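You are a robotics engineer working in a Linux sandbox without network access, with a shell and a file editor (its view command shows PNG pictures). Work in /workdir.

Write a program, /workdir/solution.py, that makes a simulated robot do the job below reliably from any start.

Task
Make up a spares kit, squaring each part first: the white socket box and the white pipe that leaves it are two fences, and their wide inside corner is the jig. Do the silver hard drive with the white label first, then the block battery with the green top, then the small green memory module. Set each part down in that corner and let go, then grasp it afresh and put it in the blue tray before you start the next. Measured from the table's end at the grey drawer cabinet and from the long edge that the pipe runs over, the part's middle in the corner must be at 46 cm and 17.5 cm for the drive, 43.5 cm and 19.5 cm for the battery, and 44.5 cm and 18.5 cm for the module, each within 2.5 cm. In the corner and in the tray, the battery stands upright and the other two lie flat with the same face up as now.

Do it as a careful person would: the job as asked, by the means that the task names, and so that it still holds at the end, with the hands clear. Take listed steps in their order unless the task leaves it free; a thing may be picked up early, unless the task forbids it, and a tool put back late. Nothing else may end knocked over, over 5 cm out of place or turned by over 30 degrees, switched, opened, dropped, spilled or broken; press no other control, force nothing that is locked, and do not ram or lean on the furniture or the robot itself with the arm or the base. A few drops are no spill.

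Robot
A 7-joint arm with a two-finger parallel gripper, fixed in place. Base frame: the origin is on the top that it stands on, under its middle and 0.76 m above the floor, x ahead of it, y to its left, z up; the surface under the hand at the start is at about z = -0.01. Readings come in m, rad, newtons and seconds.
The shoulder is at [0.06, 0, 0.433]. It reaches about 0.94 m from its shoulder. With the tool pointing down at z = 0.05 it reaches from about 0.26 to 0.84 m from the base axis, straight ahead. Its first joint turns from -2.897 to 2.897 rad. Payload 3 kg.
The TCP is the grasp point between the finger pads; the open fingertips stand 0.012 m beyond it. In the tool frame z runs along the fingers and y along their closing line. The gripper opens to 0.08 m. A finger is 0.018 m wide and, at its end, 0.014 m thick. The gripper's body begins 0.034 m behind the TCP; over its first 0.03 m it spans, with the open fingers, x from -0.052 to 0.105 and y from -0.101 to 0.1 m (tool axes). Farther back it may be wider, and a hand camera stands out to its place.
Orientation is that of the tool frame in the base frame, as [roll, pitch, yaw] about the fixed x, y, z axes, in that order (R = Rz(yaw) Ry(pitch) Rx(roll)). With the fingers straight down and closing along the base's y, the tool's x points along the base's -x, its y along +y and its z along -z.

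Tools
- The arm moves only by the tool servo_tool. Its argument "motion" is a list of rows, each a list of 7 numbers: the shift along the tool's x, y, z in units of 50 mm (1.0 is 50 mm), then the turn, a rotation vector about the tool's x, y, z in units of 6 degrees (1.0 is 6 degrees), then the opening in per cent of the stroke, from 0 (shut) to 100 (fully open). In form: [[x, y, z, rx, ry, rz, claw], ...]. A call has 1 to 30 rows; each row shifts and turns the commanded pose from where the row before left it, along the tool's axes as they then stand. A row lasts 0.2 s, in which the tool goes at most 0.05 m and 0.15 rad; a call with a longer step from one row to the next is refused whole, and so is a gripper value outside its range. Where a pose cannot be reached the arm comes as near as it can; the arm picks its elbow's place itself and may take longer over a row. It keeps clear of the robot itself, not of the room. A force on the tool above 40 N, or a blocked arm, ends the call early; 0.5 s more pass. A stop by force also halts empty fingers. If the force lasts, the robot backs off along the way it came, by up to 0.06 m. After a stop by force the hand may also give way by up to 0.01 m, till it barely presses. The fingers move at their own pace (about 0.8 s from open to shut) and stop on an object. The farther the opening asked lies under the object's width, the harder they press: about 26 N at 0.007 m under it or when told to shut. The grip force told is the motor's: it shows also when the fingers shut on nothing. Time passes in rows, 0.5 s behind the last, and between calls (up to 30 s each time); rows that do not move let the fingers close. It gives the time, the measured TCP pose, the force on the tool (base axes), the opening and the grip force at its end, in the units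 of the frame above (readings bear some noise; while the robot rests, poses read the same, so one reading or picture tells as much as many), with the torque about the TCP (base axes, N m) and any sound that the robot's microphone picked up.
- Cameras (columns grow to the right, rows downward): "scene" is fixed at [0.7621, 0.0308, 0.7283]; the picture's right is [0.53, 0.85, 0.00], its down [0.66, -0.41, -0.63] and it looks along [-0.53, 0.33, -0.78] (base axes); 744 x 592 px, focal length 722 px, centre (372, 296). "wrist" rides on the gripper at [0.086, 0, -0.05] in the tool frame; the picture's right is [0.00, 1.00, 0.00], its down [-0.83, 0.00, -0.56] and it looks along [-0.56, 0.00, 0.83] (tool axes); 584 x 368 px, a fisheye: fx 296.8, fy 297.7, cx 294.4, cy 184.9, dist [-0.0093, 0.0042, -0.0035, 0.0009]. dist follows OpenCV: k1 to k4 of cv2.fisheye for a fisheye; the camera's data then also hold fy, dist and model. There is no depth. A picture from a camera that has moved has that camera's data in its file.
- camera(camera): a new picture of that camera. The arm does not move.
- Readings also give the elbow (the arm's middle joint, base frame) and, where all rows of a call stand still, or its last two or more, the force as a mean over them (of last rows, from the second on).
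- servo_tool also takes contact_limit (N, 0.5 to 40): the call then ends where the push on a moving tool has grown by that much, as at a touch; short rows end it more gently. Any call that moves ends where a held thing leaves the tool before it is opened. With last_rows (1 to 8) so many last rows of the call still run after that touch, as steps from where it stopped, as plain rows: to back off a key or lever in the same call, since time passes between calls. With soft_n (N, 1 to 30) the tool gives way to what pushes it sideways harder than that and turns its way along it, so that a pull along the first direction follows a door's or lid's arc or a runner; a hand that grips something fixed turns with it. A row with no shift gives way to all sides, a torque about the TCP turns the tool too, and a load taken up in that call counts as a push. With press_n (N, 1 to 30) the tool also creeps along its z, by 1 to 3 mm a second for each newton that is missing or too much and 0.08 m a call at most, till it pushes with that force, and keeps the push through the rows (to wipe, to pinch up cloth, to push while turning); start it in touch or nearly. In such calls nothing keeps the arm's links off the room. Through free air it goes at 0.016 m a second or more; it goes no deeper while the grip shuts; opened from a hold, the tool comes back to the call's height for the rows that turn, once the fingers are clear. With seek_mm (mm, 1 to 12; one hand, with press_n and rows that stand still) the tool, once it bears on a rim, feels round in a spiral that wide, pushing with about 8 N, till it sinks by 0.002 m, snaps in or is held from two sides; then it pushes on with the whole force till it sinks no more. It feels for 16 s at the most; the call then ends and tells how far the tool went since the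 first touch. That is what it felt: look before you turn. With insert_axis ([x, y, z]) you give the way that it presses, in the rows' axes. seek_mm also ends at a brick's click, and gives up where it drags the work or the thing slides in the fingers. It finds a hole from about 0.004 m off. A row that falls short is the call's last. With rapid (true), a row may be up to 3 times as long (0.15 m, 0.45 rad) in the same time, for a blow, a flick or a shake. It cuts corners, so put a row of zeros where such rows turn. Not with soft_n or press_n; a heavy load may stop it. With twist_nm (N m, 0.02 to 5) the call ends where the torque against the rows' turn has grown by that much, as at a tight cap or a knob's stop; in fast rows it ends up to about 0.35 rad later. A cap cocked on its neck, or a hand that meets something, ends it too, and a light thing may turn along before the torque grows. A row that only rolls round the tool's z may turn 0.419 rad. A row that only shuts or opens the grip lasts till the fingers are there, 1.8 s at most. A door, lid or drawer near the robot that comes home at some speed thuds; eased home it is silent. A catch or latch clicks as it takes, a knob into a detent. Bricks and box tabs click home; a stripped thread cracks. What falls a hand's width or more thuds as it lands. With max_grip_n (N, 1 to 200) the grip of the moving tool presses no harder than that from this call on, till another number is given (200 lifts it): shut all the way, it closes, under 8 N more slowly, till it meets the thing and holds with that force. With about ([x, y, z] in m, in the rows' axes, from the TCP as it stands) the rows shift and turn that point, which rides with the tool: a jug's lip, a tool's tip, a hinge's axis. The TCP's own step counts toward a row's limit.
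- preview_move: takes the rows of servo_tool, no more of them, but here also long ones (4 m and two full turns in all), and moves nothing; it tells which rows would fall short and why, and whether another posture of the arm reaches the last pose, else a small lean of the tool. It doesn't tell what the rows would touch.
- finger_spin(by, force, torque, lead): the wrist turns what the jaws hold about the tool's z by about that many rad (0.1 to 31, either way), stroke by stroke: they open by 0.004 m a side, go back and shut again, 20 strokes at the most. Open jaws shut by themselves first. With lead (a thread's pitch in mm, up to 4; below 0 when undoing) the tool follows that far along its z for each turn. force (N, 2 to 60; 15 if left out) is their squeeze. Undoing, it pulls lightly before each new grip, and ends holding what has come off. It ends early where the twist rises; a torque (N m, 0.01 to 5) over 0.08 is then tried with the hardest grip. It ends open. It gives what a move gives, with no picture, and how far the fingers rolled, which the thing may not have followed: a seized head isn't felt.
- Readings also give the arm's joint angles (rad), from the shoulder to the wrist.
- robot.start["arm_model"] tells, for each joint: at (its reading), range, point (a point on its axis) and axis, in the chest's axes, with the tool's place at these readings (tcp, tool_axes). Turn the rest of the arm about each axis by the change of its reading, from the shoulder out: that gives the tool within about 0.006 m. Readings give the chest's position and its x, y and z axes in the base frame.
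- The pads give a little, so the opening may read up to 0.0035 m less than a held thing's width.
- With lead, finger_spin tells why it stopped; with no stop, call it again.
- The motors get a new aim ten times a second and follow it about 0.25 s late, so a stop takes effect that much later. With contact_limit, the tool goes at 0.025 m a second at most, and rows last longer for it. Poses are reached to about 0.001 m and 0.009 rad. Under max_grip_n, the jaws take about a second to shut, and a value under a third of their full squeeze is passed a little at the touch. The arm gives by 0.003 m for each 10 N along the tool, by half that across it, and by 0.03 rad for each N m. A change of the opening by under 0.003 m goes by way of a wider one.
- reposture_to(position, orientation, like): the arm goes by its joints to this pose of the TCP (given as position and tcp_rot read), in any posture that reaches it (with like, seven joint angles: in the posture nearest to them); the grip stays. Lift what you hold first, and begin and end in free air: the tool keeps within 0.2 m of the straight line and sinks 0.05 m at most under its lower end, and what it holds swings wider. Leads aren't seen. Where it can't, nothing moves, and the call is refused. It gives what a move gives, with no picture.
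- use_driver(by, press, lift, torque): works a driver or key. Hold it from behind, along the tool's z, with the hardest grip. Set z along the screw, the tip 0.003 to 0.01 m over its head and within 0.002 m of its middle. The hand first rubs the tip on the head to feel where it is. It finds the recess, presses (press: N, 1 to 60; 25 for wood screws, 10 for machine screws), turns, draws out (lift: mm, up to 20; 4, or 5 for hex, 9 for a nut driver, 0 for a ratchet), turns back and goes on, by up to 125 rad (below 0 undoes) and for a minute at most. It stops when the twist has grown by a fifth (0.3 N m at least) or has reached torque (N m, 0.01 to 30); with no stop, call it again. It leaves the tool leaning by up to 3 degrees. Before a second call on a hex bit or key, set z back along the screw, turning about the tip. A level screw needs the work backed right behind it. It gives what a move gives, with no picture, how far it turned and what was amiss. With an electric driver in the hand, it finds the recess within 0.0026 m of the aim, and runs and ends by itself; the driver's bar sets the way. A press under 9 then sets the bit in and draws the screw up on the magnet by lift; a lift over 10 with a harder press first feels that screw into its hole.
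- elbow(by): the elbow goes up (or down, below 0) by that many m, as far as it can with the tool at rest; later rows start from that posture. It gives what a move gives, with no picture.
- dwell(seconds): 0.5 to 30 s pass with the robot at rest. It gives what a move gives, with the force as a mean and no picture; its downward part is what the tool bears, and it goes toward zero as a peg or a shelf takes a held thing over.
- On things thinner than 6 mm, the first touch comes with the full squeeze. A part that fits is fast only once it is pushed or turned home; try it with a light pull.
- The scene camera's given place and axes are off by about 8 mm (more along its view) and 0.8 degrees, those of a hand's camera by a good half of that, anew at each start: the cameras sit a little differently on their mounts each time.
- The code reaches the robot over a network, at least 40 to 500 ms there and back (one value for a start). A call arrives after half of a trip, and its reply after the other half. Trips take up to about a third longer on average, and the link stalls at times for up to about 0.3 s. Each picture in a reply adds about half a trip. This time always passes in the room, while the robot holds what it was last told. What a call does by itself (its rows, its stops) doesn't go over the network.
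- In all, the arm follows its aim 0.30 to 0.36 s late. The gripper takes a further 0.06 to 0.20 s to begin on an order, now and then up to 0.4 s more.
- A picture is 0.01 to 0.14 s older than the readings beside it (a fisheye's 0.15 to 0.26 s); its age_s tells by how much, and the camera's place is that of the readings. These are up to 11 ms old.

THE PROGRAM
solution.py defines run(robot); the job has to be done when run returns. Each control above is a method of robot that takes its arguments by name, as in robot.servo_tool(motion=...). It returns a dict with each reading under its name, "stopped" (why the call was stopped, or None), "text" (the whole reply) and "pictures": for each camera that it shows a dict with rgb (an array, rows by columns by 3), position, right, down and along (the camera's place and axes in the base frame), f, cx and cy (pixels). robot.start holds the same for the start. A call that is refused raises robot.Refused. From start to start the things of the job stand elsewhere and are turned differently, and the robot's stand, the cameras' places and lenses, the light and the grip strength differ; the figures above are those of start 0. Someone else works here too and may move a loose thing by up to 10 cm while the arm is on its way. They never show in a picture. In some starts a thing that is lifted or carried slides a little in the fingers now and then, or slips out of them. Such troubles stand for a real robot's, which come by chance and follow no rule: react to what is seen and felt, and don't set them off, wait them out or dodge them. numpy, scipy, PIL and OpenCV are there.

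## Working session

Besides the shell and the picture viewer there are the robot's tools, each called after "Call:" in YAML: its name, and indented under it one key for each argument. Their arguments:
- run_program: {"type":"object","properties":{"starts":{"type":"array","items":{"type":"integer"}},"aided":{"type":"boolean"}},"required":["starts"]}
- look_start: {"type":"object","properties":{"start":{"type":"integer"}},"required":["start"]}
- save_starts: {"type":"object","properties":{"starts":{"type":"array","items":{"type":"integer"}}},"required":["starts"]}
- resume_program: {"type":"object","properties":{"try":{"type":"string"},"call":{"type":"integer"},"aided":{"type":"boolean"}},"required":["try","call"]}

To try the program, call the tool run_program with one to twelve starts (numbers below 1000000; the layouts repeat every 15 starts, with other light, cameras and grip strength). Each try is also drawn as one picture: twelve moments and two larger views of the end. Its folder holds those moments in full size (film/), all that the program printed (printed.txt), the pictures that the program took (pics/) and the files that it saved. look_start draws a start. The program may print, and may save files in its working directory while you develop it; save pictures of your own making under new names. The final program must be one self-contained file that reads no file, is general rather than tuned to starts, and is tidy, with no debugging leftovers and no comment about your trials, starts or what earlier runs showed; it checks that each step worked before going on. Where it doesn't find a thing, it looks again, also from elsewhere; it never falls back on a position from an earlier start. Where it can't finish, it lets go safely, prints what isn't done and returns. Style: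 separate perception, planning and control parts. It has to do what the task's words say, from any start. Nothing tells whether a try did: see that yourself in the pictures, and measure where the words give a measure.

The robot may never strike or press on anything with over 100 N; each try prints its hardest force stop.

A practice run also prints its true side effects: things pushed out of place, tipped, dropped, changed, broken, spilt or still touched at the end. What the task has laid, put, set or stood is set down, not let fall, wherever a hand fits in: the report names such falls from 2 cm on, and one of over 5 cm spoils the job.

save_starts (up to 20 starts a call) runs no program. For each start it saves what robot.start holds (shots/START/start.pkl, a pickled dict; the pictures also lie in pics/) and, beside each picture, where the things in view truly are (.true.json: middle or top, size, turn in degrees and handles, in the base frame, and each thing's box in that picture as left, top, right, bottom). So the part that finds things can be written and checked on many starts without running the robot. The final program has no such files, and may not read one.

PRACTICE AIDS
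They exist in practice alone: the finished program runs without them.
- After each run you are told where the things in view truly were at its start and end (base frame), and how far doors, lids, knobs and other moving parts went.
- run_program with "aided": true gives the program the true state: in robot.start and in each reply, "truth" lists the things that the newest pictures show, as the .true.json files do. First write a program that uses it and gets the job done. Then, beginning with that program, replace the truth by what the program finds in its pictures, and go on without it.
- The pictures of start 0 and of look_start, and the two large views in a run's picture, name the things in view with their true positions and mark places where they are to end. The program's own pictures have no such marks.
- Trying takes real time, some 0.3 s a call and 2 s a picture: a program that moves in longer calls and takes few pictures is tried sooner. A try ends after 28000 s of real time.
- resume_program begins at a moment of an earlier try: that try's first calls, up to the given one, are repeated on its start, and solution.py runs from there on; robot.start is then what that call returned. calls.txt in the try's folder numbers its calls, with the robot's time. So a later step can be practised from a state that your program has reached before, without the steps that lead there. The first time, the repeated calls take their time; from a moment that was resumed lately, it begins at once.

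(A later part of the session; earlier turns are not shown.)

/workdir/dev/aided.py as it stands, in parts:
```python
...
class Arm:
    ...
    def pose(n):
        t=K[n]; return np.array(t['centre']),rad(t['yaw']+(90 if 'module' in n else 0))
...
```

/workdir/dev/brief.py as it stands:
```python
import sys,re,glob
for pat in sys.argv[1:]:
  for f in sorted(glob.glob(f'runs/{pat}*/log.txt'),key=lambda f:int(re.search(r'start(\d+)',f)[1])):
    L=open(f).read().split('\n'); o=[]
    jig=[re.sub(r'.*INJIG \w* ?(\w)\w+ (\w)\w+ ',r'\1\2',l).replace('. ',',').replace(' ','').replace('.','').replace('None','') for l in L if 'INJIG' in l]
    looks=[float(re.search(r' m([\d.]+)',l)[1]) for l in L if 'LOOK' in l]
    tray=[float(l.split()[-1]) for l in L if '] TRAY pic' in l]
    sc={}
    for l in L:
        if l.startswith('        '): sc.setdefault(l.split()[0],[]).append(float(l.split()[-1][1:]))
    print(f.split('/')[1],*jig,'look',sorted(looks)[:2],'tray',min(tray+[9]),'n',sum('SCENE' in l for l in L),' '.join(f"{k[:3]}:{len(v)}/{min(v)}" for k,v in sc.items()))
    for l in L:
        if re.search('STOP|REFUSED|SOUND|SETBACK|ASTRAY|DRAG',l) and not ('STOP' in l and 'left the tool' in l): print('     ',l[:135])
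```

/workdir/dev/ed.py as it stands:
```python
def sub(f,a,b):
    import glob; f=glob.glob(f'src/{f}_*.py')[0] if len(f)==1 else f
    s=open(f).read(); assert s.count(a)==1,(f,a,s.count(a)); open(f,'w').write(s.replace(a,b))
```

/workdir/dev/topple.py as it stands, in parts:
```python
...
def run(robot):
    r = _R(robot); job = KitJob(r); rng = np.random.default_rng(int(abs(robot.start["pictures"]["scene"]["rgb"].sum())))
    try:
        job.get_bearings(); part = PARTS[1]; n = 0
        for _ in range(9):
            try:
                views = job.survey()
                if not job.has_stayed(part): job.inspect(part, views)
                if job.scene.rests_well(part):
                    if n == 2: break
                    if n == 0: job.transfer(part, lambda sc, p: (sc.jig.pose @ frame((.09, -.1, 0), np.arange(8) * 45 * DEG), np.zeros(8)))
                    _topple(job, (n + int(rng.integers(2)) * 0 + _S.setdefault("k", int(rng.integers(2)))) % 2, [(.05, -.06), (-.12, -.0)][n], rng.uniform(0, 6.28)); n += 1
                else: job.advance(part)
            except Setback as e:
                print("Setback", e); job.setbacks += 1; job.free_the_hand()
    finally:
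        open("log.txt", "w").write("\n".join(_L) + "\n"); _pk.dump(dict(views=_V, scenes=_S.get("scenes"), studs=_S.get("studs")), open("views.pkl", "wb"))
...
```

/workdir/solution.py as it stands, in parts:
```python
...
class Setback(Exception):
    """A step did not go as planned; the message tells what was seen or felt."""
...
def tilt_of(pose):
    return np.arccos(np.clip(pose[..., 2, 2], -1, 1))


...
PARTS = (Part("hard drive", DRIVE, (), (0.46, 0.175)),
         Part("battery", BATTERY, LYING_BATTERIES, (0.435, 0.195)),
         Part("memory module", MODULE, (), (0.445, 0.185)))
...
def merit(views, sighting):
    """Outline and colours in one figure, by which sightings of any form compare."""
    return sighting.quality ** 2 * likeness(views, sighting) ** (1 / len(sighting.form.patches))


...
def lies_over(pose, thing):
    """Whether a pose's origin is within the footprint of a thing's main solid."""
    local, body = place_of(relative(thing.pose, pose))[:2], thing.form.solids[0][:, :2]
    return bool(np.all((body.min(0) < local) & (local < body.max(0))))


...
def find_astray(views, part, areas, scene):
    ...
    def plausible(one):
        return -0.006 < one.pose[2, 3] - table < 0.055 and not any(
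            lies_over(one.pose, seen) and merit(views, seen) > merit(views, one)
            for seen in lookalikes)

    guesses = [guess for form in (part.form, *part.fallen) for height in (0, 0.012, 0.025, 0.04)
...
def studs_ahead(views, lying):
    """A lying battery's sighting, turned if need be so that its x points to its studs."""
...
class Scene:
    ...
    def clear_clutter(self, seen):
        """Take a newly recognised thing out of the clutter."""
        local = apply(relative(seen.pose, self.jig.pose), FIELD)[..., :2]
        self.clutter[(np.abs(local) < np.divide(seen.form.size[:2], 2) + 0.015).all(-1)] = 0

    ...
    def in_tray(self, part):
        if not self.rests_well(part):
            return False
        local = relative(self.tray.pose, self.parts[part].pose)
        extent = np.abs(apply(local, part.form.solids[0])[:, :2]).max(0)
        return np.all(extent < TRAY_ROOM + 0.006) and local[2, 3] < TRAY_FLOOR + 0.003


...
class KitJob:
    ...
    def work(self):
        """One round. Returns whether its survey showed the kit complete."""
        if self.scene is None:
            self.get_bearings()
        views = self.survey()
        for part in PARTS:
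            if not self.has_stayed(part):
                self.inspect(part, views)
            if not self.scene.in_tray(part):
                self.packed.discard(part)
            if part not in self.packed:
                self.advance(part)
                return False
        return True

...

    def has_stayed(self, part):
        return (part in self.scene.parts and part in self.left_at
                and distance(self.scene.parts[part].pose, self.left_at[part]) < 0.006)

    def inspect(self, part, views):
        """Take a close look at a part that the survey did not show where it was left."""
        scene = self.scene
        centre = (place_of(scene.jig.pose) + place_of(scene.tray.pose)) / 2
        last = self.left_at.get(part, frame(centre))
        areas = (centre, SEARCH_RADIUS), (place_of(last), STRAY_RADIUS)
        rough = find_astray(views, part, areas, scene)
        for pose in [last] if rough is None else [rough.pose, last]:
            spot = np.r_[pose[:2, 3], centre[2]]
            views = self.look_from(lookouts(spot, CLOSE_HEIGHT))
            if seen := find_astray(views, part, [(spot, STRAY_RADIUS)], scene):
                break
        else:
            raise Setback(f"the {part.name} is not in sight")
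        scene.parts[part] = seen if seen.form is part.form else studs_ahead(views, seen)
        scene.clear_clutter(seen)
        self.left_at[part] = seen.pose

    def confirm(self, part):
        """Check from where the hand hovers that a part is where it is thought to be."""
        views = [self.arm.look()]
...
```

View /workdir/runs/016_start3/film.png

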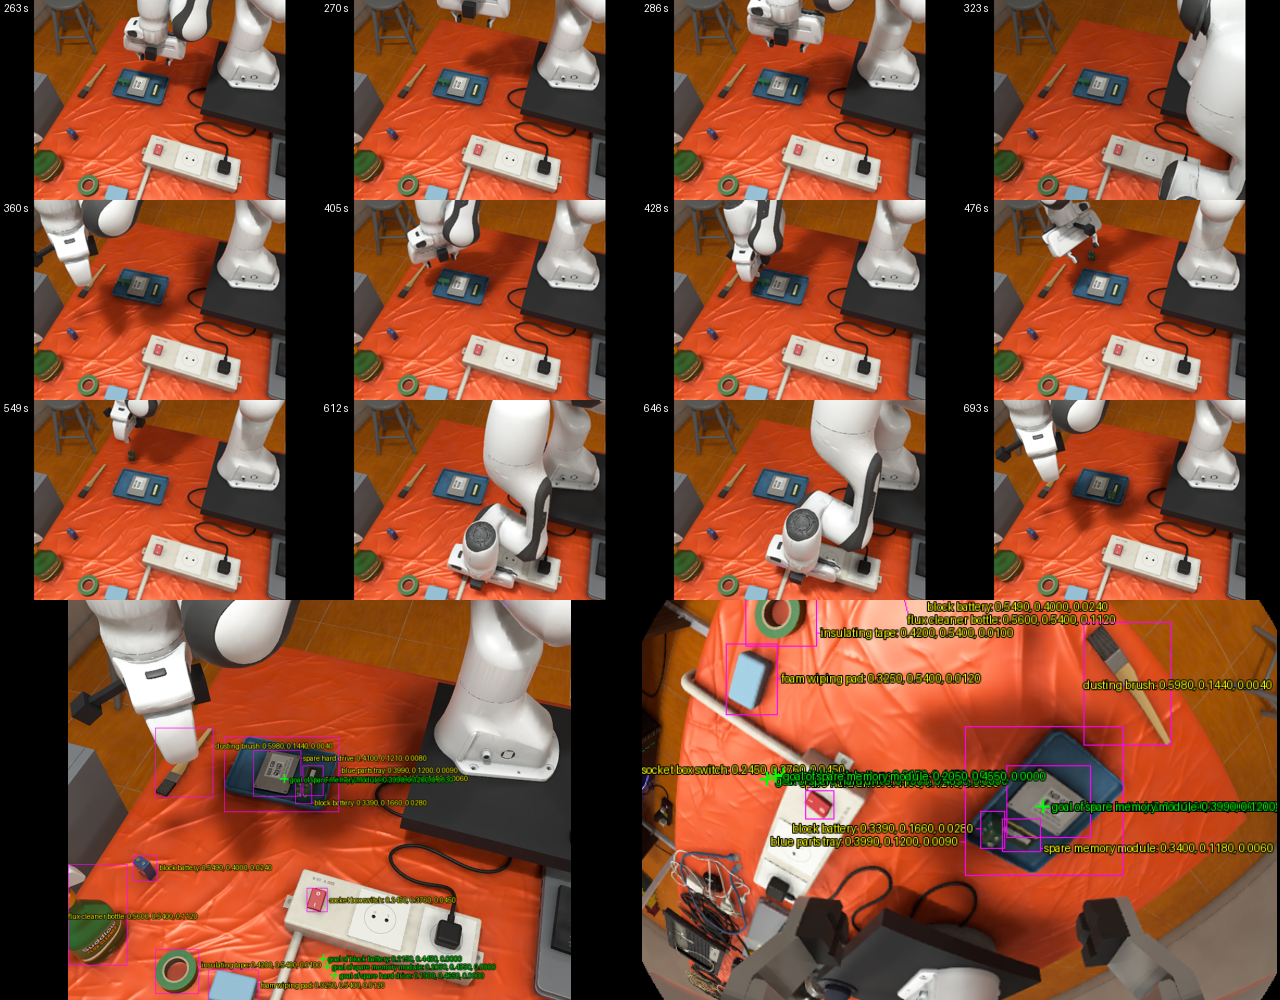

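Call:
resume_program:
  try: "005_start2"
  call: 153
  aided: true

```text
start 2: the program ran to its end; ended at 1991 s after 730 calls; force stops 0; side effects: spare memory module was let fall 4 cm into its place; picture: runs/017_start2/film.png
truly, at the start (base frame, m): spare hard drive middle [0.278, 0.377, 0.004], turned 8.0 degrees; blue parts tray top [0.27, 0.189, 0.003], turned 3.0 degrees; block battery middle [0.37, 0.496, 0.024], turned 0.0 degrees; spare memory module middle [0.495, 0.402, 0.002], turned -12.0 degrees; dusting brush middle [0.469, 0.213, 0.004], turned 84.0 degrees; block battery middle [0.42, 0.469, 0.024], turned -15.0 degrees; blue parts tray middle [0.27, 0.189, 0.009], turned 3.0 degrees; flux cleaner bottle middle [0.46, 0.64, 0.112], turned -110.0 degrees
truly, at the end (base frame, m): spare hard drive middle [0.281, 0.192, 0.008], turned -87.0 degrees; orange work table top [-0.373, 0.29, 0.0], turned 0.0 degrees; blue parts tray top [0.27, 0.189, 0.003], turned 3.0 degrees; block battery middle [0.224, 0.198, 0.028], turned -177.0 degrees; spare memory module middle [0.189, 0.235, 0.016], turned -147.0 degrees; blue parts tray middle [0.27, 0.189, 0.009], turned 3.0 degrees; socket box switch middle [0.145, 0.476, 0.045], turned to 12.0 degrees (shut -12.0, open 12.0); dusting brush middle [0.469, 0.213, 0.004], turned 84.0 degrees; block battery middle [0.42, 0.469, 0.024], turned -15.0 degrees; hair dryer cord middle [-0.108, 0.226, 0.006]; hair dryer plug middle [-0.065, 0.475, 0.049], turned 0.0 degrees; foam wiping pad middle [0.225, 0.64, 0.012]; insulating tape middle [0.32, 0.64, 0.01], turned 0.0 degrees
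truly, parts that move: socket box switch turns from -12 (shut) to 12 (open) degrees: 12 at the start, 12 to 12 on the way, 12 at the end; top spares cabinet drawer slides from 0 (shut) to 355 (open) mm: 0 at the start, 0 to 0 on the way, 0 at the end; second spares cabinet drawer slides from 0 (shut) to 355 (open) mm: 0 at the start, 0 to 0 on the way, 0 at the end; flux cleaner bottle trigger turns from 0 (shut) to 20 (open) degrees: -0 at the start, -0 to -0 on the way, -0 at the end
Setback: there is no way to get at the memory module
Setback: there is no way to get at the memory module
Setback: there is no way to get at the memory module
Setback: there is no way to get at the memory module
Not done: memory module
```

Call:
resume_program:
  try: "005_start1"
  call: 169
  aided: true

```text
start 1: the program ran to its end; ended at 300 s after 48 calls; force stops 0; side effects: none; picture: runs/018_start1/film.png
truly, at the start (base frame, m): spare hard drive middle [0.373, 0.394, -0.006], turned -127.0 degrees; orange work table top [0.751, 0.907, -0.01], turned -135.0 degrees; blue parts tray top [0.27, 0.479, -0.007], turned -132.0 degrees; block battery middle [0.388, 0.234, 0.014], turned -3.0 degrees; spare memory module middle [0.298, 0.281, -0.008], turned -147.0 degrees; blue parts tray middle [0.27, 0.479, -0.001], turned -132.0 degrees; socket box switch middle [0.517, 0.41, 0.035], turned to 12.0 degrees (shut -12.0, open 12.0); dusting brush middle [0.146, 0.321, -0.006], turned -51.0 degrees; block battery middle [0.362, 0.175, 0.014], turned -150.0 degrees; flux cleaner bottle middle [0.41, 0.071, 0.102], turned 115.0 degrees; flux cleaner bottle trigger middle [0.423, 0.043, 0.17], turned to -0.0 degrees (shut 0.0, open 20.0); insulating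 tape middle [0.509, 0.17, 0.0], turned -135.0 degrees; foam wiping pad middle [0.576, 0.237, 0.002]; hair dryer plug middle [0.665, 0.559, 0.039], turned -135.0 degrees
truly, at the end (base frame, m): spare hard drive middle [0.279, 0.488, -0.002], turned -42.0 degrees; blue parts tray top [0.27, 0.48, -0.007], turned -132.0 degrees; block battery middle [0.32, 0.534, 0.018], turned -132.0 degrees; spare memory module middle [0.234, 0.43, -0.004], turned -132.0 degrees; socket box switch middle [0.517, 0.41, 0.035], turned to 11.7 degrees (shut -12.0, open 12.0); blue parts tray middle [0.27, 0.48, -0.001], turned -132.0 degrees; block battery middle [0.362, 0.175, 0.014], turned -150.0 degrees; foam wiping pad middle [0.576, 0.237, 0.002]; hair dryer plug middle [0.665, 0.559, 0.039], turned -135.0 degrees; flux cleaner bottle trigger middle [0.423, 0.043, 0.17], turned to -0.0 degrees (shut 0.0, open 20.0); dusting brush middle [0.146, 0.321, -0.006], turned -51.0 degrees; insulating tape middle [0.509, 0.17, 0.0], turned -135.0 degrees; flux cleaner bottle middle [0.41, 0.071, 0.102], turned 115.0 degrees
truly, parts that move: socket box switch turns from -12 (shut) to 12 (open) degrees: 12 at the start, 11.7 to 12 on the way, 11.7 at the end; flux cleaner bottle trigger turns from 0 (shut) to 20 (open) degrees: -0 at the start, -0 to -0 on the way, -0 at the end
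The kit is complete: all three parts were squared and are in the tray.
```

```bash
cd /workdir && python3 dev/brief.py 017 | cut -c1-200; cat dev/show.py
```

```text
017_start2 rT[1,-3][2,-4] rT[1,-4][1,-5] rT[2,-2][2,-3] rT[2,-3][3,-4] look [0.2, 0.31] tray 0.91 n 14 jig:14/0.0 tra:14/0.56 dri:14/0.78 bat:22/0.36 bot:14/0.22 mod:1/0.18
      [385 c50] ASTRAY pic14 battery17 [0.344 0.183 0.026] y92 t90 q0.91 err [ 0.9 -8.5] 89d tilt 0 m0.60
      [438 c68] ASTRAY pic19 battery45 [0.344 0.192 0.003] y3 t0 q0.70 err [ 0.5 -0.3] -0d tilt 0 m0.47
      [604 c139] ASTRAY pic28 battery17 [0.222 0.185 0.003] y99 t0 q0.80 err [-0.1  1. ] 89d tilt 90 m0.56
      [657 c158] ASTRAY pic33 battery17 [0.222 0.185 0.003] y100 t0 q0.78 err [-0.5  1. ] 90d tilt 90 m0.54
      [742 c195] ASTRAY pic39 battery17 [0.324 0.053 0.   ] y-179 t0 q0.99 err [-0.5  0.4] -89d tilt 90 m0.78
      [793 c214] ASTRAY pic44 battery17 [0.323 0.053 0.   ] y-180 t0 q0.66 err [-0.9 -0.3] -90d tilt 90 m0.39
      [887 c257] ASTRAY pic50 battery45 [0.328 0.022 0.   ] y91 t0 q0.93 err [0.9 0.6] 1d tilt 0 m0.48
      [934 c274] ASTRAY pic55 battery45 [0.327 0.021 0.   ] y91 t0 q0.71 err [ 0.5 -0.4] 1d tilt 0 m0.46
      [1100 c347] ASTRAY pic64 battery45 [0.216 0.214 0.007] y-13 t20 q0.82 err [-8.2  1. ] -3d tilt 20 m0.53
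      [1153 c367] ASTRAY pic69 battery45 [0.216 0.214 0.007] y170 t20 q0.64 err [-7.9  0.9] 0d tilt 20 m0.34
      [1395 c471] ASTRAY pic84 battery45 [0.218 0.213 0.006] y162 t16 q0.77 err [-6.5  0.9] -3d tilt 17 m0.46
      [1446 c489] ASTRAY pic89 battery45 [0.218 0.214 0.007] y167 t17 q0.66 err [-6.9  1.6] 2d tilt 17 m0.37
      [1693 c595] ASTRAY pic104 module2 [0.189 0.235 0.014] y125 t19 q0.75 err [-0.1  0.3] 2d tilt 18 m0.51
      [1734 c613] ASTRAY pic109 module2 [0.189 0.235 0.014] y124 t19 q0.62 err [-0.4  0.3] 1d tilt 18 m0.37
      [1734 c613] SETBACK in plan_transfer there is no room for the hand at the part or at its place
      [1734 c613] SETBACK in plan_drag there is no way to get at the memory module
      [1734 c613] SETBACK in work there is no way to get at the memory module
      [1775 c633] ASTRAY pic114 module2 [0.189 0.235 0.014] y125 t20 q0.71 err [0.1 0.4] 2d tilt 18 m0.47
      [1816 c651] ASTRAY pic119 module2 [0.189 0.235 0.014] y124 t19 q0.56 err [-0.3  0.2] 1d tilt 18 m0.30
      [1816 c651] SETBACK in plan_transfer there is no room for the hand at the part or at its place
      [1816 c651] SETBACK in plan_drag there is no way to get at the memory module
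      [1816 c651] SETBACK in work there is no way to get at the memory module
      [1858 c671] ASTRAY pic124 module2 [0.189 0.236 0.013] y123 t20 q0.78 err [0.1 0.7] -0d tilt 18 m0.57
      [1899 c689] ASTRAY pic129 module2 [0.188 0.235 0.016] y122 t17 q0.59 err [-1.5 -0.1] -1d tilt 18 m0.30
      [1899 c689] SETBACK in plan_transfer there is no room for the hand at the part or at its place
      [1899 c689] SETBACK in plan_drag there is no way to get at the memory module
      [1899 c689] SETBACK in work there is no way to get at the memory module
      [1942 c710] ASTRAY pic134 module2 [0.189 0.236 0.014] y124 t19 q0.80 err [-0.2  1. ] 1d tilt 18 m0.58
      [1983 c728] ASTRAY pic139 module2 [0.189 0.235 0.014] y124 t19 q0.60 err [-0.3  0.4] 1d tilt 18 m0.34
      [1983 c728] SETBACK in plan_transfer there is no room for the hand at the part or at its place
      [1983 c728] SETBACK in plan_drag there is no way to get at the memory module
      [1983 c728] SETBACK in work there is no way to get at the memory module
# show.py run i j k ... : pictures with true outlines
from lib import *
D,S=load(sys.argv[1]); ims=[]
for i in map(int,sys.argv[2:]):
    d=D[i]; im=np.ascontiguousarray(d['pic']['rgb'][:,:,::-1]); im=cv2.resize(im,(584,368)); cv2.putText(im,str(i),(5,20),0,.6,(0,255,255),2); ims.append(im)
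mont(ims,3 if len(ims)>4 else 2,1,'dev/m1.png')
```

View /workdir/runs/017_start2/film.png

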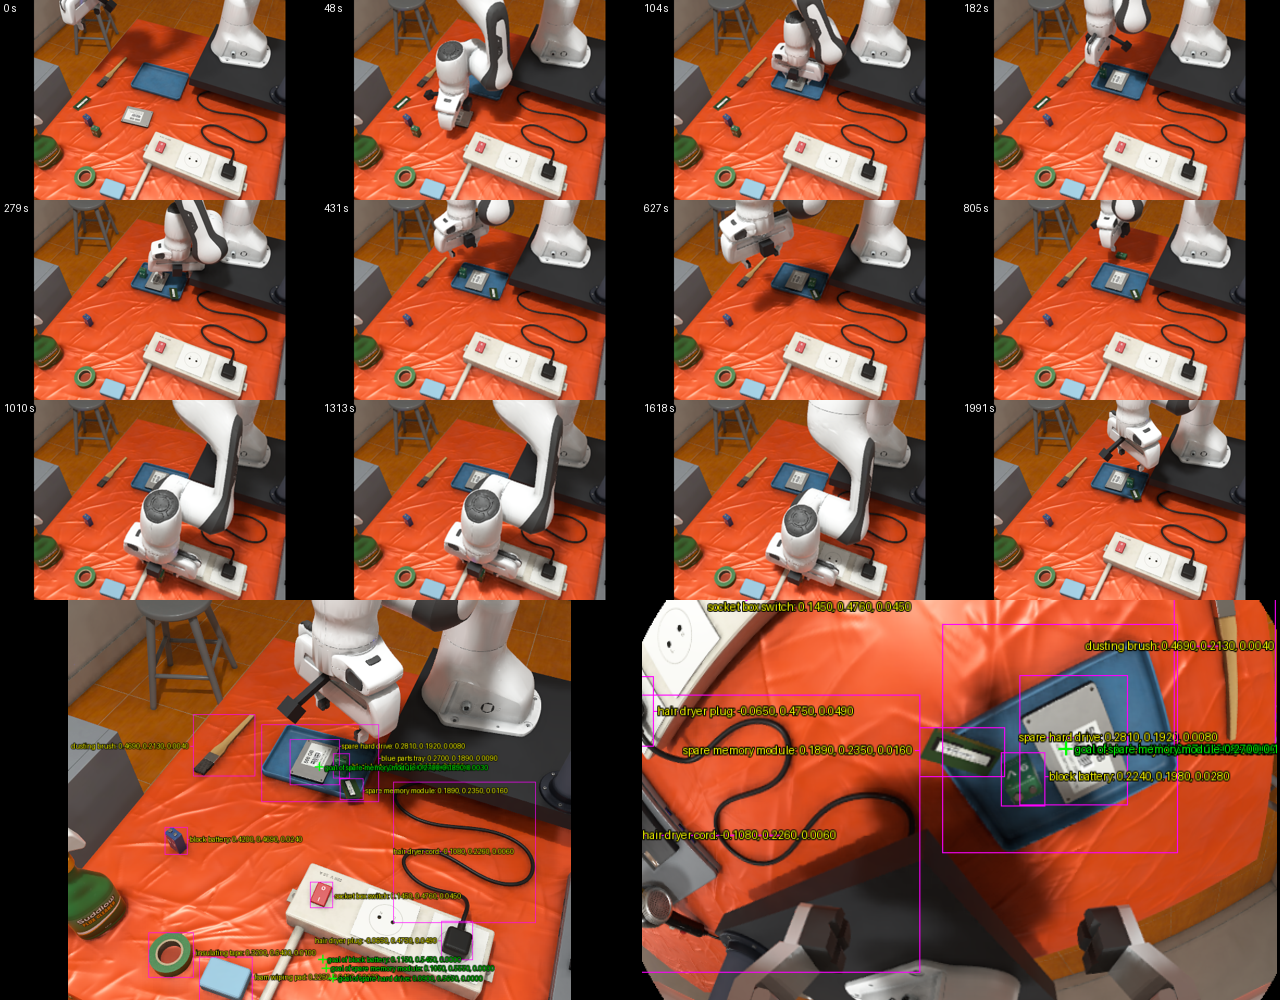

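```bash
cd /workdir && grep -v '   \.' runs/017_start2/log.txt | head -32 | cut -c1-150; cat dev/t10.py | head -30
```

```text
[315 c19] CAL [ 5.3 -3.7  1. ] [ -4.2 -20.2  29.7] 0.0
[315 c19] SCENE pic6 
        jig40 [0.16  0.527 0.   ] y177 t0 q0.00 m0.00 
        tray18 [0.264 0.186 0.   ] y1 t0 q0.83 err [-6.3 -2.8] -2d tilt 0 m0.61 
        drive7 [0.275 0.188 0.003] y91 t0 q0.91 err [-5.9 -2.8] -2d tilt 0 m0.80 
        battery45 [0.425 0.459 0.   ] y161 t0 q0.86 err [ 5.2 -9.8] -4d tilt 0 m0.46 
        bottle230 [0.468 0.62  0.   ] y72 t0 q0.58 err [  8.3 -19.7] 2d tilt 0 m0.32
[346 c31] CAL [-1.7 -3.8  1.6] [-4.   4.4 -5.3] 0.0002
[346 c31] SCENE pic9 
        jig40 [0.152 0.525 0.   ] y180 t0 q0.00 m0.00 
        tray18 [0.271 0.189 0.   ] y3 t0 q0.86 m0.64 
        drive7 [0.282 0.191 0.003] y93 t0 q0.94 err [0.7 0.4] 0d tilt 0 m0.86 
        battery45 [0.42  0.468 0.   ] y163 t0 q0.91 err [ 0.1 -0.9] -2d tilt 0 m0.47 
        bottle230 [0.456 0.631 0.   ] y-107 t0 q0.59 err [-4.  -9.4] 3d tilt 0 m0.33
[385 c50] SCENE pic14 
        jig40 [0.152 0.525 0.   ] y180 t0 q0.00 m0.00 
        tray18 [0.27  0.189 0.   ] y3 t0 q0.90 err [ 0.5 -0.2] 0d tilt 0 m0.68 
        drive7 [0.282 0.191 0.003] y93 t0 q0.93 err [0.7 0.3] 0d tilt 0 m0.84 
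        battery45 [0.344 0.192 0.003] y4 t0 q0.90 err [ 0.6 -0.3] 1d tilt 0 m0.55 
        battery45 [0.42  0.468 0.   ] y165 t0 q0.76 err [ 0.4 -0.5] 0d tilt 0 m0.38 
        bottle230 [0.456 0.63  0.   ] y71 t0 q0.48 err [ -3.9 -10.2] 1d tilt 0 m0.22
[385 c50] ASTRAY pic14 battery17 [0.344 0.183 0.026] y92 t90 q0.91 err [ 0.9 -8.5] 89d tilt 0 m0.60
[438 c68] ASTRAY pic19 battery45 [0.344 0.192 0.003] y3 t0 q0.70 err [ 0.5 -0.3] -0d tilt 0 m0.47
[438 c68] PLAN w0.017 b0.033 off-0 p0 c0.4 -> [0.1132 0.5486 0.0002] tilt 0
[456 c74] LOOK pic19 battery45 [0.343 0.191 0.003] y3 t0 q0.87 err [ 0.1 -0.7] 0d tilt 0 m0.66 moved 0.6
[513 c96] LOOK pic20 battery45 [0.114 0.547 0.   ] y90 t0 q0.62 err [ 1.1 -1.9] -0d tilt 0 m0.33 moved 1.7
[513 c96] INJIG battery True [ 1. -3.] [ 2. -4.]
[513 c96] PLAN w0.017 b0.033 off0 p0 c0.7 -> [0.2171 0.214  0.0032] tilt 0
[518 c100] LOOK pic21 battery45 [0.114 0.547 0.   ] y90 t0 q0.65 err [ 0.9 -1.7] -0d tilt 0 m0.37 moved 0.2
[555 c115] TRAY pic22 tray 0.91
[604 c139] SCENE pic28 
        jig40 [0.152 0.525 0.   ] y180 t0 q0.00 m0.00 
from lib import *
ims=[]
for a in sys.argv[1:]:
    run,n,k=a.split(','); n=int(n); k=int(k)
    D,S=load(run); s=[s for s in S if s['n']<=n][-1]
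    ds=D[n-5:n]; V=[view(d) for d in ds]; tp=true_parts(ds,s); tray=Sighting(TRAY,s['tray'])
    f=bedded(Sighting(PARTS[k].form if k<3 else OTHER_BATTERY,tp[k][0]),tray)
    for d,v in zip(ds,V):
        o=Outline(v,f,3); m=o.misfit(f.pose); px=v.project(apply(f.pose,f.form.patches[0][1])).astype(int); px=px[(px>=0).all(1)&(px<(584,368)).all(1)]
        print(o.visible,len(m),np.percentile(m,[20,50,80]).round(1) if len(m) else '',np.median(d['pic']['rgb'][px[:,1],px[:,0]],0).astype(int) if len(px) else '',end='|')
        K=4 if k else 2; c=np.clip((v.project(place_of(f.pose)+f.form.size[2]/2*UP)*K).astype(int),110,[584*K-110,368*K-110])
        ims.append(draw(d['pic']['rgb'],v,[f],K)[c[1]-110:c[1]+110,c[0]-110:c[0]+110])
    print()
mont(ims,5,1,'dev/m1.png')
```

```bash
cd /workdir && python3 - <<'EOF'
import sys; sys.path.insert(0,'dev')
from ed import sub
sub('b','''        return -0.006 < one.pose[2, 3] - table < 0.055 and not any(
            lies_over(one.pose, seen) and merit(views, seen) > merit(views, one)
            for seen in lookalikes)
''','''        mistaken = any(lies_over(one.pose, seen) and merit(views, seen) > merit(views, one)
                       for seen in lookalikes)
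        return -0.006 < one.pose[2, 3] - table < 0.055 and tilt_of(one.pose) < 1 and not mistaken
''')
sub('e','''            if not self.has_stayed(part):
                self.inspect(part, views)
            if not self.scene.in_tray(part):
''','''            if not self.is_located(part):
                self.inspect(part, views)
        for part in PARTS:
            if not self.is_located(part):
                raise Setback(f"the {part.name} is not in sight")
            if not self.scene.in_tray(part):
''')
sub('e','''    def has_stayed(self, part):
''','''    def is_located(self, part):
        """Whether the scene has a part where it was let go or last seen well."""
''')
sub('e','''                break
        else:
            raise Setback(f"the {part.name} is not in sight")
        scene.parts[part] = seen if seen.form is part.form else studs_ahead(views, seen)
        scene.clear_clutter(seen)
        self.left_at[part] = seen.pose
''','''                scene.parts[part] = seen if seen.form is part.form else studs_ahead(views, seen)
                scene.clear_clutter(seen)
                self.left_at[part] = seen.pose
                return
''')
sub('dev/topple.py','has_stayed','is_located')
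EOF
cat src/*.py dev/debug.py > solution.py && python3 -c "import solution" && echo ok
```

```text
ok
```

Call:
run_program:
  starts: [12,1,19,20,21,22,23,24]
  aided: true

```text
start 12: the program ran to its end; ended at 481 s after 245 calls; force stops 0; side effects: none; picture: runs/019_start12/film.png
truly, at the start (base frame, m): spare hard drive middle [0.521, 0.076, -0.006], turned -172.0 degrees; orange work table top [1.173, 0.11, -0.01], turned 180.0 degrees; blue parts tray top [0.53, 0.209, -0.007], turned -177.0 degrees; block battery middle [0.489, -0.136, 0.014], turned 62.0 degrees; spare memory module middle [0.432, 0.02, -0.008], turned 168.0 degrees; dusting brush middle [0.331, 0.185, -0.006], turned -96.0 degrees; blue parts tray middle [0.53, 0.209, -0.001], turned -177.0 degrees; block battery middle [0.38, -0.071, 0.014], turned 165.0 degrees
truly, at the end (base frame, m): spare hard drive middle [0.565, 0.211, -0.002], turned -87.0 degrees; blue parts tray top [0.532, 0.209, -0.007], turned -177.0 degrees; block battery middle [0.474, 0.247, 0.018], turned -87.0 degrees; spare memory module middle [0.486, 0.184, -0.004], turned 3.0 degrees; socket box switch middle [0.655, -0.076, 0.035], turned to 12.0 degrees (shut -12.0, open 12.0); blue parts tray middle [0.532, 0.209, -0.001], turned -177.0 degrees; block battery middle [0.38, -0.071, 0.014], turned 165.0 degrees; dusting brush middle [0.331, 0.185, -0.006], turned -96.0 degrees; hair dryer plug middle [0.865, -0.075, 0.039], turned 180.0 degrees; flux cleaner bottle trigger middle [0.329, -0.269, 0.17], turned to -0.0 degrees (shut 0.0, open 20.0); foam wiping pad middle [0.575, -0.24, 0.002]; flux cleaner bottle middle [0.34, -0.24, 0.102], turned 70.0 degrees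; insulating tape middle [0.48, -0.24, 0.0], turned 180.0 degrees
truly, parts that move: socket box switch turns from -12 (shut) to 12 (open) degrees: 12 at the start, 12 to 12 on the way, 12 at the end; flux cleaner bottle trigger turns from 0 (shut) to 20 (open) degrees: -0 at the start, -0 to -0 on the way, -0 at the end
The kit is complete: all three parts were squared and are in the tray.

start 1: the program ran to its end; ended at 1126 s after 614 calls; force stops 0; side effects: none; picture: runs/019_start1/film.png
truly, at the start (base frame, m): spare hard drive middle [0.373, 0.394, -0.006], turned -127.0 degrees; orange work table top [0.751, 0.907, -0.01], turned -135.0 degrees; blue parts tray top [0.27, 0.479, -0.007], turned -132.0 degrees; block battery middle [0.388, 0.234, 0.014], turned -3.0 degrees; spare memory module middle [0.298, 0.281, -0.008], turned -147.0 degrees; blue parts tray middle [0.27, 0.479, -0.001], turned -132.0 degrees; socket box switch middle [0.517, 0.41, 0.035], turned to 12.0 degrees (shut -12.0, open 12.0); dusting brush middle [0.146, 0.321, -0.006], turned -51.0 degrees; block battery middle [0.362, 0.175, 0.014], turned -150.0 degrees; flux cleaner bottle middle [0.41, 0.071, 0.102], turned 115.0 degrees; flux cleaner bottle trigger middle [0.423, 0.043, 0.17], turned to -0.0 degrees (shut 0.0, open 20.0); insulating tape middle [0.509, 0.17, 0.0], turned -135.0 degrees; foam wiping pad middle [0.576, 0.237, 0.002]; hair dryer plug middle [0.665, 0.559, 0.039], turned -135.0 degrees
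truly, at the end (base frame, m): spare hard drive middle [0.292, 0.504, -0.002], turned -42.0 degrees; blue parts tray top [0.27, 0.479, -0.007], turned -132.0 degrees; block battery middle [0.203, 0.466, 0.018], turned -42.0 degrees; spare memory module middle [0.253, 0.424, -0.004], turned 48.0 degrees; socket box switch middle [0.517, 0.41, 0.035], turned to 12.0 degrees (shut -12.0, open 12.0); blue parts tray middle [0.27, 0.479, -0.001], turned -132.0 degrees; block battery middle [0.362, 0.175, 0.014], turned -150.0 degrees; dusting brush middle [0.146, 0.321, -0.006], turned -51.0 degrees; flux cleaner bottle trigger middle [0.423, 0.043, 0.17], turned to -0.0 degrees (shut 0.0, open 20.0); foam wiping pad middle [0.576, 0.237, 0.002]; flux cleaner bottle middle [0.41, 0.071, 0.102], turned 115.0 degrees; insulating tape middle [0.509, 0.17, 0.0], turned -135.0 degrees; hair dryer plug middle [0.665, 0.559, 0.039], turned -135.0 degrees
truly, parts that move: socket box switch turns from -12 (shut) to 12 (open) degrees: 12 at the start, 12 to 12 on the way, 12 at the end; flux cleaner bottle trigger turns from 0 (shut) to 20 (open) degrees: -0 at the start, -0 to -0 on the way, -0 at the end
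Setback: stopped in row 4: the held thing left the tool; the commanded pose is now the measured one
Setback: the held thing left the tool; the commanded pose is now the measured one
Setback: stopped in row 4: the held thing left the tool; the commanded pose is now the measured one
Setback: the held thing left the tool; the commanded pose is now the measured one
Setback: the held thing left the tool; the commanded pose is now the measured one
The kit is complete: all three parts were squared and are in the tray.

start 19: the program ran to its end; ended at 486 s after 249 calls; force stops 0; side effects: none; picture: runs/019_start19/film.png
truly, at the start (base frame, m): spare hard drive middle [0.358, 0.438, -0.006], turned -127.0 degrees; blue parts tray top [0.221, 0.599, -0.007], turned -132.0 degrees; block battery middle [0.39, 0.368, 0.014], turned -121.0 degrees; spare memory module middle [0.237, 0.322, -0.008], turned -147.0 degrees; flux cleaner bottle trigger middle [0.423, 0.114, 0.17], turned to -0.0 degrees (shut 0.0, open 20.0); flux cleaner bottle middle [0.41, 0.142, 0.102], turned 115.0 degrees; insulating tape middle [0.509, 0.241, 0.0], turned -135.0 degrees; foam wiping pad middle [0.576, 0.308, 0.002]; block battery middle [0.313, 0.295, 0.014], turned -150.0 degrees; socket box switch middle [0.517, 0.48, 0.035], turned to 12.0 degrees (shut -12.0, open 12.0)
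truly, at the end (base frame, m): spare hard drive middle [0.243, 0.624, -0.002], turned 138.0 degrees; blue parts tray top [0.221, 0.599, -0.007], turned -132.0 degrees; block battery middle [0.153, 0.587, 0.018], turned -42.0 degrees; spare memory module middle [0.204, 0.545, -0.004], turned -133.0 degrees; socket box switch middle [0.517, 0.48, 0.035], turned to 12.0 degrees (shut -12.0, open 12.0); blue parts tray middle [0.221, 0.599, -0.001], turned -132.0 degrees; block battery middle [0.313, 0.295, 0.014], turned -150.0 degrees; dusting brush middle [0.097, 0.441, -0.006], turned -51.0 degrees; hair dryer plug middle [0.665, 0.629, 0.039], turned -135.0 degrees; flux cleaner bottle trigger middle [0.423, 0.114, 0.17], turned to -0.0 degrees (shut 0.0, open 20.0); foam wiping pad middle [0.576, 0.308, 0.002]; flux cleaner bottle middle [0.41, 0.142, 0.102], turned 115.0 degrees
truly, parts that move: flux cleaner bottle trigger turns from 0 (shut) to 20 (open) degrees: -0 at the start, -0 to -0 on the way, -0 at the end; socket box switch turns from -12 (shut) to 12 (open) degrees: 12 at the start, 12 to 12 on the way, 12 at the end; top spares cabinet drawer slides from 0 (shut) to 355 (open) mm: 0 at the start, 0 to 0 on the way, 0 at the end
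The kit is complete: all three parts were squared and are in the tray.

start 20: the program ran to its end; ended at 629 s after 341 calls; force stops 0; side effects: none; picture: runs/019_start20/film.png
truly, at the start (base frame, m): spare hard drive middle [0.404, 0.482, -0.006], turned -126.0 degrees; orange work table top [0.751, 0.978, -0.01], turned -135.0 degrees; blue parts tray top [0.267, 0.593, -0.007], turned -132.0 degrees; block battery middle [0.438, 0.344, 0.014], turned -74.0 degrees; spare memory module middle [0.276, 0.334, -0.008], turned -147.0 degrees; block battery middle [0.359, 0.288, 0.014], turned -150.0 degrees; flux cleaner bottle middle [0.41, 0.141, 0.102], turned 115.0 degrees; flux cleaner bottle trigger middle [0.423, 0.114, 0.17], turned to -0.0 degrees (shut 0.0, open 20.0); dusting brush middle [0.143, 0.435, -0.006], turned -51.0 degrees; socket box switch middle [0.517, 0.48, 0.035], turned to 12.0 degrees (shut -12.0, open 12.0); insulating tape middle [0.509, 0.24, 0.0], turned -135.0 degrees; blue parts tray middle [0.267, 0.593, -0.001], turned -132.0 degrees; foam wiping pad middle [0.576, 0.308, 0.002]
truly, at the end (base frame, m): spare hard drive middle [0.248, 0.569, -0.002], turned -41.0 degrees; blue parts tray top [0.267, 0.593, -0.007], turned -132.0 degrees; block battery middle [0.276, 0.662, 0.018], turned -42.0 degrees; spare memory module middle [0.319, 0.612, -0.004], turned -132.0 degrees; socket box switch middle [0.517, 0.48, 0.035], turned to 12.0 degrees (shut -12.0, open 12.0); blue parts tray middle [0.267, 0.593, -0.001], turned -132.0 degrees; block battery middle [0.359, 0.288, 0.014], turned -150.0 degrees; hair dryer plug middle [0.665, 0.629, 0.039], turned -135.0 degrees; dusting brush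 middle [0.143, 0.435, -0.006], turned -51.0 degrees; foam wiping pad middle [0.576, 0.308, 0.002]; insulating tape middle [0.509, 0.24, 0.0], turned -135.0 degrees; flux cleaner bottle trigger middle [0.423, 0.114, 0.17], turned to -0.0 degrees (shut 0.0, open 20.0); flux cleaner bottle middle [0.41, 0.141, 0.102], turned 115.0 degrees
truly, parts that move: flux cleaner bottle trigger turns from 0 (shut) to 20 (open) degrees: -0 at the start, -0 to -0 on the way, -0 at the end; socket box switch turns from -12 (shut) to 12 (open) degrees: 12 at the start, 12 to 12 on the way, 12 at the end
Setback: stopped in row 5: the held thing left the tool; the commanded pose is now the measured one
Setback: the held thing left the tool; the commanded pose is now the measured one
The kit is complete: all three parts were squared and are in the tray.

start 21: the program ran to its end; ended at 451 s after 251 calls; force stops 0; side effects: none; picture: runs/019_start21/film.png
truly, at the start (base frame, m): spare hard drive middle [0.384, 0.305, -0.006], turned -127.0 degrees; orange work table top [0.751, 0.907, -0.01], turned -135.0 degrees; blue parts tray top [0.206, 0.461, -0.007], turned -132.0 degrees; block battery middle [0.328, 0.221, 0.014], turned -15.0 degrees; spare memory module middle [0.231, 0.292, -0.008], turned -147.0 degrees; blue parts tray middle [0.206, 0.461, -0.001], turned -132.0 degrees; socket box switch middle [0.517, 0.41, 0.035], turned to 12.0 degrees (shut -12.0, open 12.0); block battery middle [0.298, 0.157, 0.014], turned -150.0 degrees; dusting brush middle [0.082, 0.303, -0.006], turned -51.0 degrees; flux cleaner bottle middle [0.41, 0.071, 0.102], turned 115.0 degrees; flux cleaner bottle trigger middle [0.423, 0.043, 0.17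], turned to -0.0 degrees (shut 0.0, open 20.0); insulating tape middle [0.509, 0.17, 0.0], turned -135.0 degrees; foam wiping pad middle [0.576, 0.237, 0.002]
truly, at the end (base frame, m): spare hard drive middle [0.227, 0.487, -0.002], turned 138.0 degrees; blue parts tray top [0.206, 0.461, -0.007], turned -132.0 degrees; block battery middle [0.198, 0.393, 0.018], turned -42.0 degrees; spare memory module middle [0.159, 0.439, -0.004], turned 48.0 degrees; socket box switch middle [0.517, 0.41, 0.035], turned to 12.0 degrees (shut -12.0, open 12.0); blue parts tray middle [0.206, 0.461, -0.001], turned -132.0 degrees; block battery middle [0.298, 0.157, 0.014], turned -150.0 degrees; flux cleaner bottle trigger middle [0.423, 0.043, 0.17], turned to -0.0 degrees (shut 0.0, open 20.0); flux cleaner bottle middle [0.41, 0.071, 0.102], turned 115.0 degrees; dusting brush middle [0.082, 0.303, -0.006], turned -51.0 degrees; insulating tape middle [0.509, 0.17, 0.0], turned -135.0 degrees; foam wiping pad middle [0.576, 0.237, 0.002]; hair dryer plug middle [0.665, 0.559, 0.039], turned -135.0 degrees
truly, parts that move: socket box switch turns from -12 (shut) to 12 (open) degrees: 12 at the start, 12 to 12 on the way, 12 at the end; flux cleaner bottle trigger turns from 0 (shut) to 20 (open) degrees: -0 at the start, -0 to -0 on the way, -0 at the end
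The kit is complete: all three parts were squared and are in the tray.

start 22: the program ran to its end; ended at 667 s after 322 calls; force stops 0; side effects: none; picture: runs/019_start22/film.png
truly, at the start (base frame, m): spare hard drive middle [0.406, 0.345, -0.006], turned -127.0 degrees; blue parts tray top [0.274, 0.476, -0.007], turned -132.0 degrees; block battery middle [0.404, 0.241, 0.014], turned -3.0 degrees; spare memory module middle [0.278, 0.292, -0.008], turned -147.0 degrees; blue parts tray middle [0.274, 0.476, -0.001], turned -132.0 degrees; dusting brush middle [0.15, 0.318, -0.006], turned -51.0 degrees; socket box switch middle [0.517, 0.41, 0.035], turned to 12.0 degrees (shut -12.0, open 12.0); block battery middle [0.366, 0.172, 0.014], turned -150.0 degrees
truly, at the end (base frame, m): spare hard drive middle [0.295, 0.501, -0.003], turned -42.0 degrees; blue parts tray top [0.274, 0.476, -0.007], turned -132.0 degrees; block battery middle [0.266, 0.408, 0.018], turned 138.0 degrees; spare memory module middle [0.226, 0.455, -0.005], turned 48.0 degrees; socket box switch middle [0.517, 0.41, 0.035], turned to 12.0 degrees (shut -12.0, open 12.0); blue parts tray middle [0.274, 0.476, -0.001], turned -132.0 degrees; block battery middle [0.366, 0.172, 0.014], turned -150.0 degrees; flux cleaner bottle trigger middle [0.423, 0.043, 0.17], turned to -0.0 degrees (shut 0.0, open 20.0); dusting brush middle [0.15, 0.318, -0.006], turned -51.0 degrees; foam wiping pad middle [0.576, 0.237, 0.002]; flux cleaner bottle middle [0.41, 0.071, 0.102], turned 115.0 degrees; insulating tape middle [0.509, 0.17, 0.0], turned -135.0 degrees; hair dryer plug middle [0.665, 0.559, 0.039], turned -135.0 degrees
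truly, parts that move: socket box switch turns from -12 (shut) to 12 (open) degrees: 12 at the start, 12 to 12 on the way, 12 at the end; flux cleaner bottle trigger turns from 0 (shut) to 20 (open) degrees: -0 at the start, -0 to -0 on the way, -0 at the end
Setback: stopped in row 4: the held thing left the tool; the commanded pose is now the measured one
The kit is complete: all three parts were squared and are in the tray.

start 23: the program ran to its end; ended at 472 s after 254 calls; force stops 0; side effects: none; picture: runs/019_start23/film.png
truly, at the start (base frame, m): spare hard drive middle [0.544, 0.01, -0.006], turned -172.0 degrees; orange work table top [1.173, 0.16, -0.01], turned 180.0 degrees; blue parts tray top [0.471, 0.23, -0.007], turned -177.0 degrees; block battery middle [0.39, -0.016, 0.014], turned -28.0 degrees; spare memory module middle [0.317, 0.045, -0.008], turned 168.0 degrees; blue parts tray middle [0.471, 0.23, -0.001], turned -177.0 degrees; dusting brush middle [0.272, 0.206, -0.006], turned -96.0 degrees; socket box switch middle [0.655, -0.026, 0.035], turned to 12.0 degrees (shut -12.0, open 12.0); block battery middle [0.321, -0.05, 0.014], turned 165.0 degrees
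truly, at the end (base frame, m): spare hard drive middle [0.441, 0.23, -0.002], turned -87.0 degrees; blue parts tray top [0.473, 0.23, -0.007], turned -177.0 degrees; block battery middle [0.527, 0.272, 0.018], turned 93.0 degrees; spare memory module middle [0.522, 0.213, -0.004], turned 3.0 degrees; socket box switch middle [0.655, -0.026, 0.035], turned to 12.0 degrees (shut -12.0, open 12.0); blue parts tray middle [0.473, 0.23, -0.001], turned -177.0 degrees; block battery middle [0.321, -0.05, 0.014], turned 165.0 degrees; flux cleaner bottle trigger middle [0.329, -0.219, 0.17], turned to -0.0 degrees (shut 0.0, open 20.0); flux cleaner bottle middle [0.34, -0.19, 0.102], turned 70.0 degrees; dusting brush middle [0.272, 0.206, -0.006], turned -96.0 degrees; foam wiping pad middle [0.575, -0.19, 0.002]; insulating tape middle [0.48, -0.19, 0.0], turned 180.0 degrees
truly, parts that move: socket box switch turns from -12 (shut) to 12 (open) degrees: 12 at the start, 12 to 12 on the way, 12 at the end; flux cleaner bottle trigger turns from 0 (shut) to 20 (open) degrees: -0 at the start, -0 to -0 on the way, -0 at the end; top spares cabinet drawer slides from 0 (shut) to 355 (open) mm: 0 at the start, 0 to 0 on the way, 0 at the end
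The kit is complete: all three parts were squared and are in the tray.

start 24: the program ran to its end; ended at 436 s after 251 calls; force stops 0; side effects: none; picture: runs/019_start24/film.png
truly, at the start (base frame, m): spare hard drive middle [0.406, 0.414, -0.006], turned -127.0 degrees; orange work table top [0.751, 0.907, -0.01], turned -135.0 degrees; blue parts tray top [0.22, 0.475, -0.007], turned -132.0 degrees; block battery middle [0.373, 0.288, 0.014], turned -14.0 degrees; spare memory module middle [0.197, 0.303, -0.008], turned -147.0 degrees; flux cleaner bottle middle [0.41, 0.071, 0.102], turned 115.0 degrees; insulating tape middle [0.509, 0.17, 0.0], turned -135.0 degrees; block battery middle [0.312, 0.17, 0.014], turned -150.0 degrees; foam wiping pad middle [0.576, 0.237, 0.002]; socket box switch middle [0.517, 0.41, 0.035], turned to 12.0 degrees (shut -12.0, open 12.0); dusting brush middle [0.096, 0.317, -0.006], turned -51.0 degrees; blue parts tray middle [0.22, 0.475, -0.001], turned -132.0 degrees
truly, at the end (base frame, m): spare hard drive middle [0.238, 0.5, -0.002], turned 138.0 degrees; blue parts tray top [0.22, 0.474, -0.007], turned -132.0 degrees; block battery middle [0.152, 0.459, 0.018], turned -42.0 degrees; spare memory module middle [0.199, 0.423, -0.004], turned -133.0 degrees; socket box switch middle [0.517, 0.41, 0.035], turned to 12.0 degrees (shut -12.0, open 12.0); blue parts tray middle [0.22, 0.474, -0.001], turned -132.0 degrees; block battery middle [0.312, 0.17, 0.014], turned -150.0 degrees; dusting brush middle [0.096, 0.317, -0.006], turned -51.0 degrees; flux cleaner bottle trigger middle [0.423, 0.043, 0.17], turned to -0.0 degrees (shut 0.0, open 20.0); flux cleaner bottle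 middle [0.41, 0.071, 0.102], turned 115.0 degrees; foam wiping pad middle [0.576, 0.237, 0.002]; insulating tape middle [0.509, 0.17, 0.0], turned -135.0 degrees; hair dryer plug middle [0.665, 0.559, 0.039], turned -135.0 degrees
truly, parts that move: socket box switch turns from -12 (shut) to 12 (open) degrees: 12 at the start, 12 to 12 on the way, 12 at the end; flux cleaner bottle trigger turns from 0 (shut) to 20 (open) degrees: -0 at the start, -0 to -0 on the way, -0 at the end; top spares cabinet drawer slides from 0 (shut) to 355 (open) mm: 0 at the start, 0 to 0 on the way, 0 at the end
The kit is complete: all three parts were squared and are in the tray.
```

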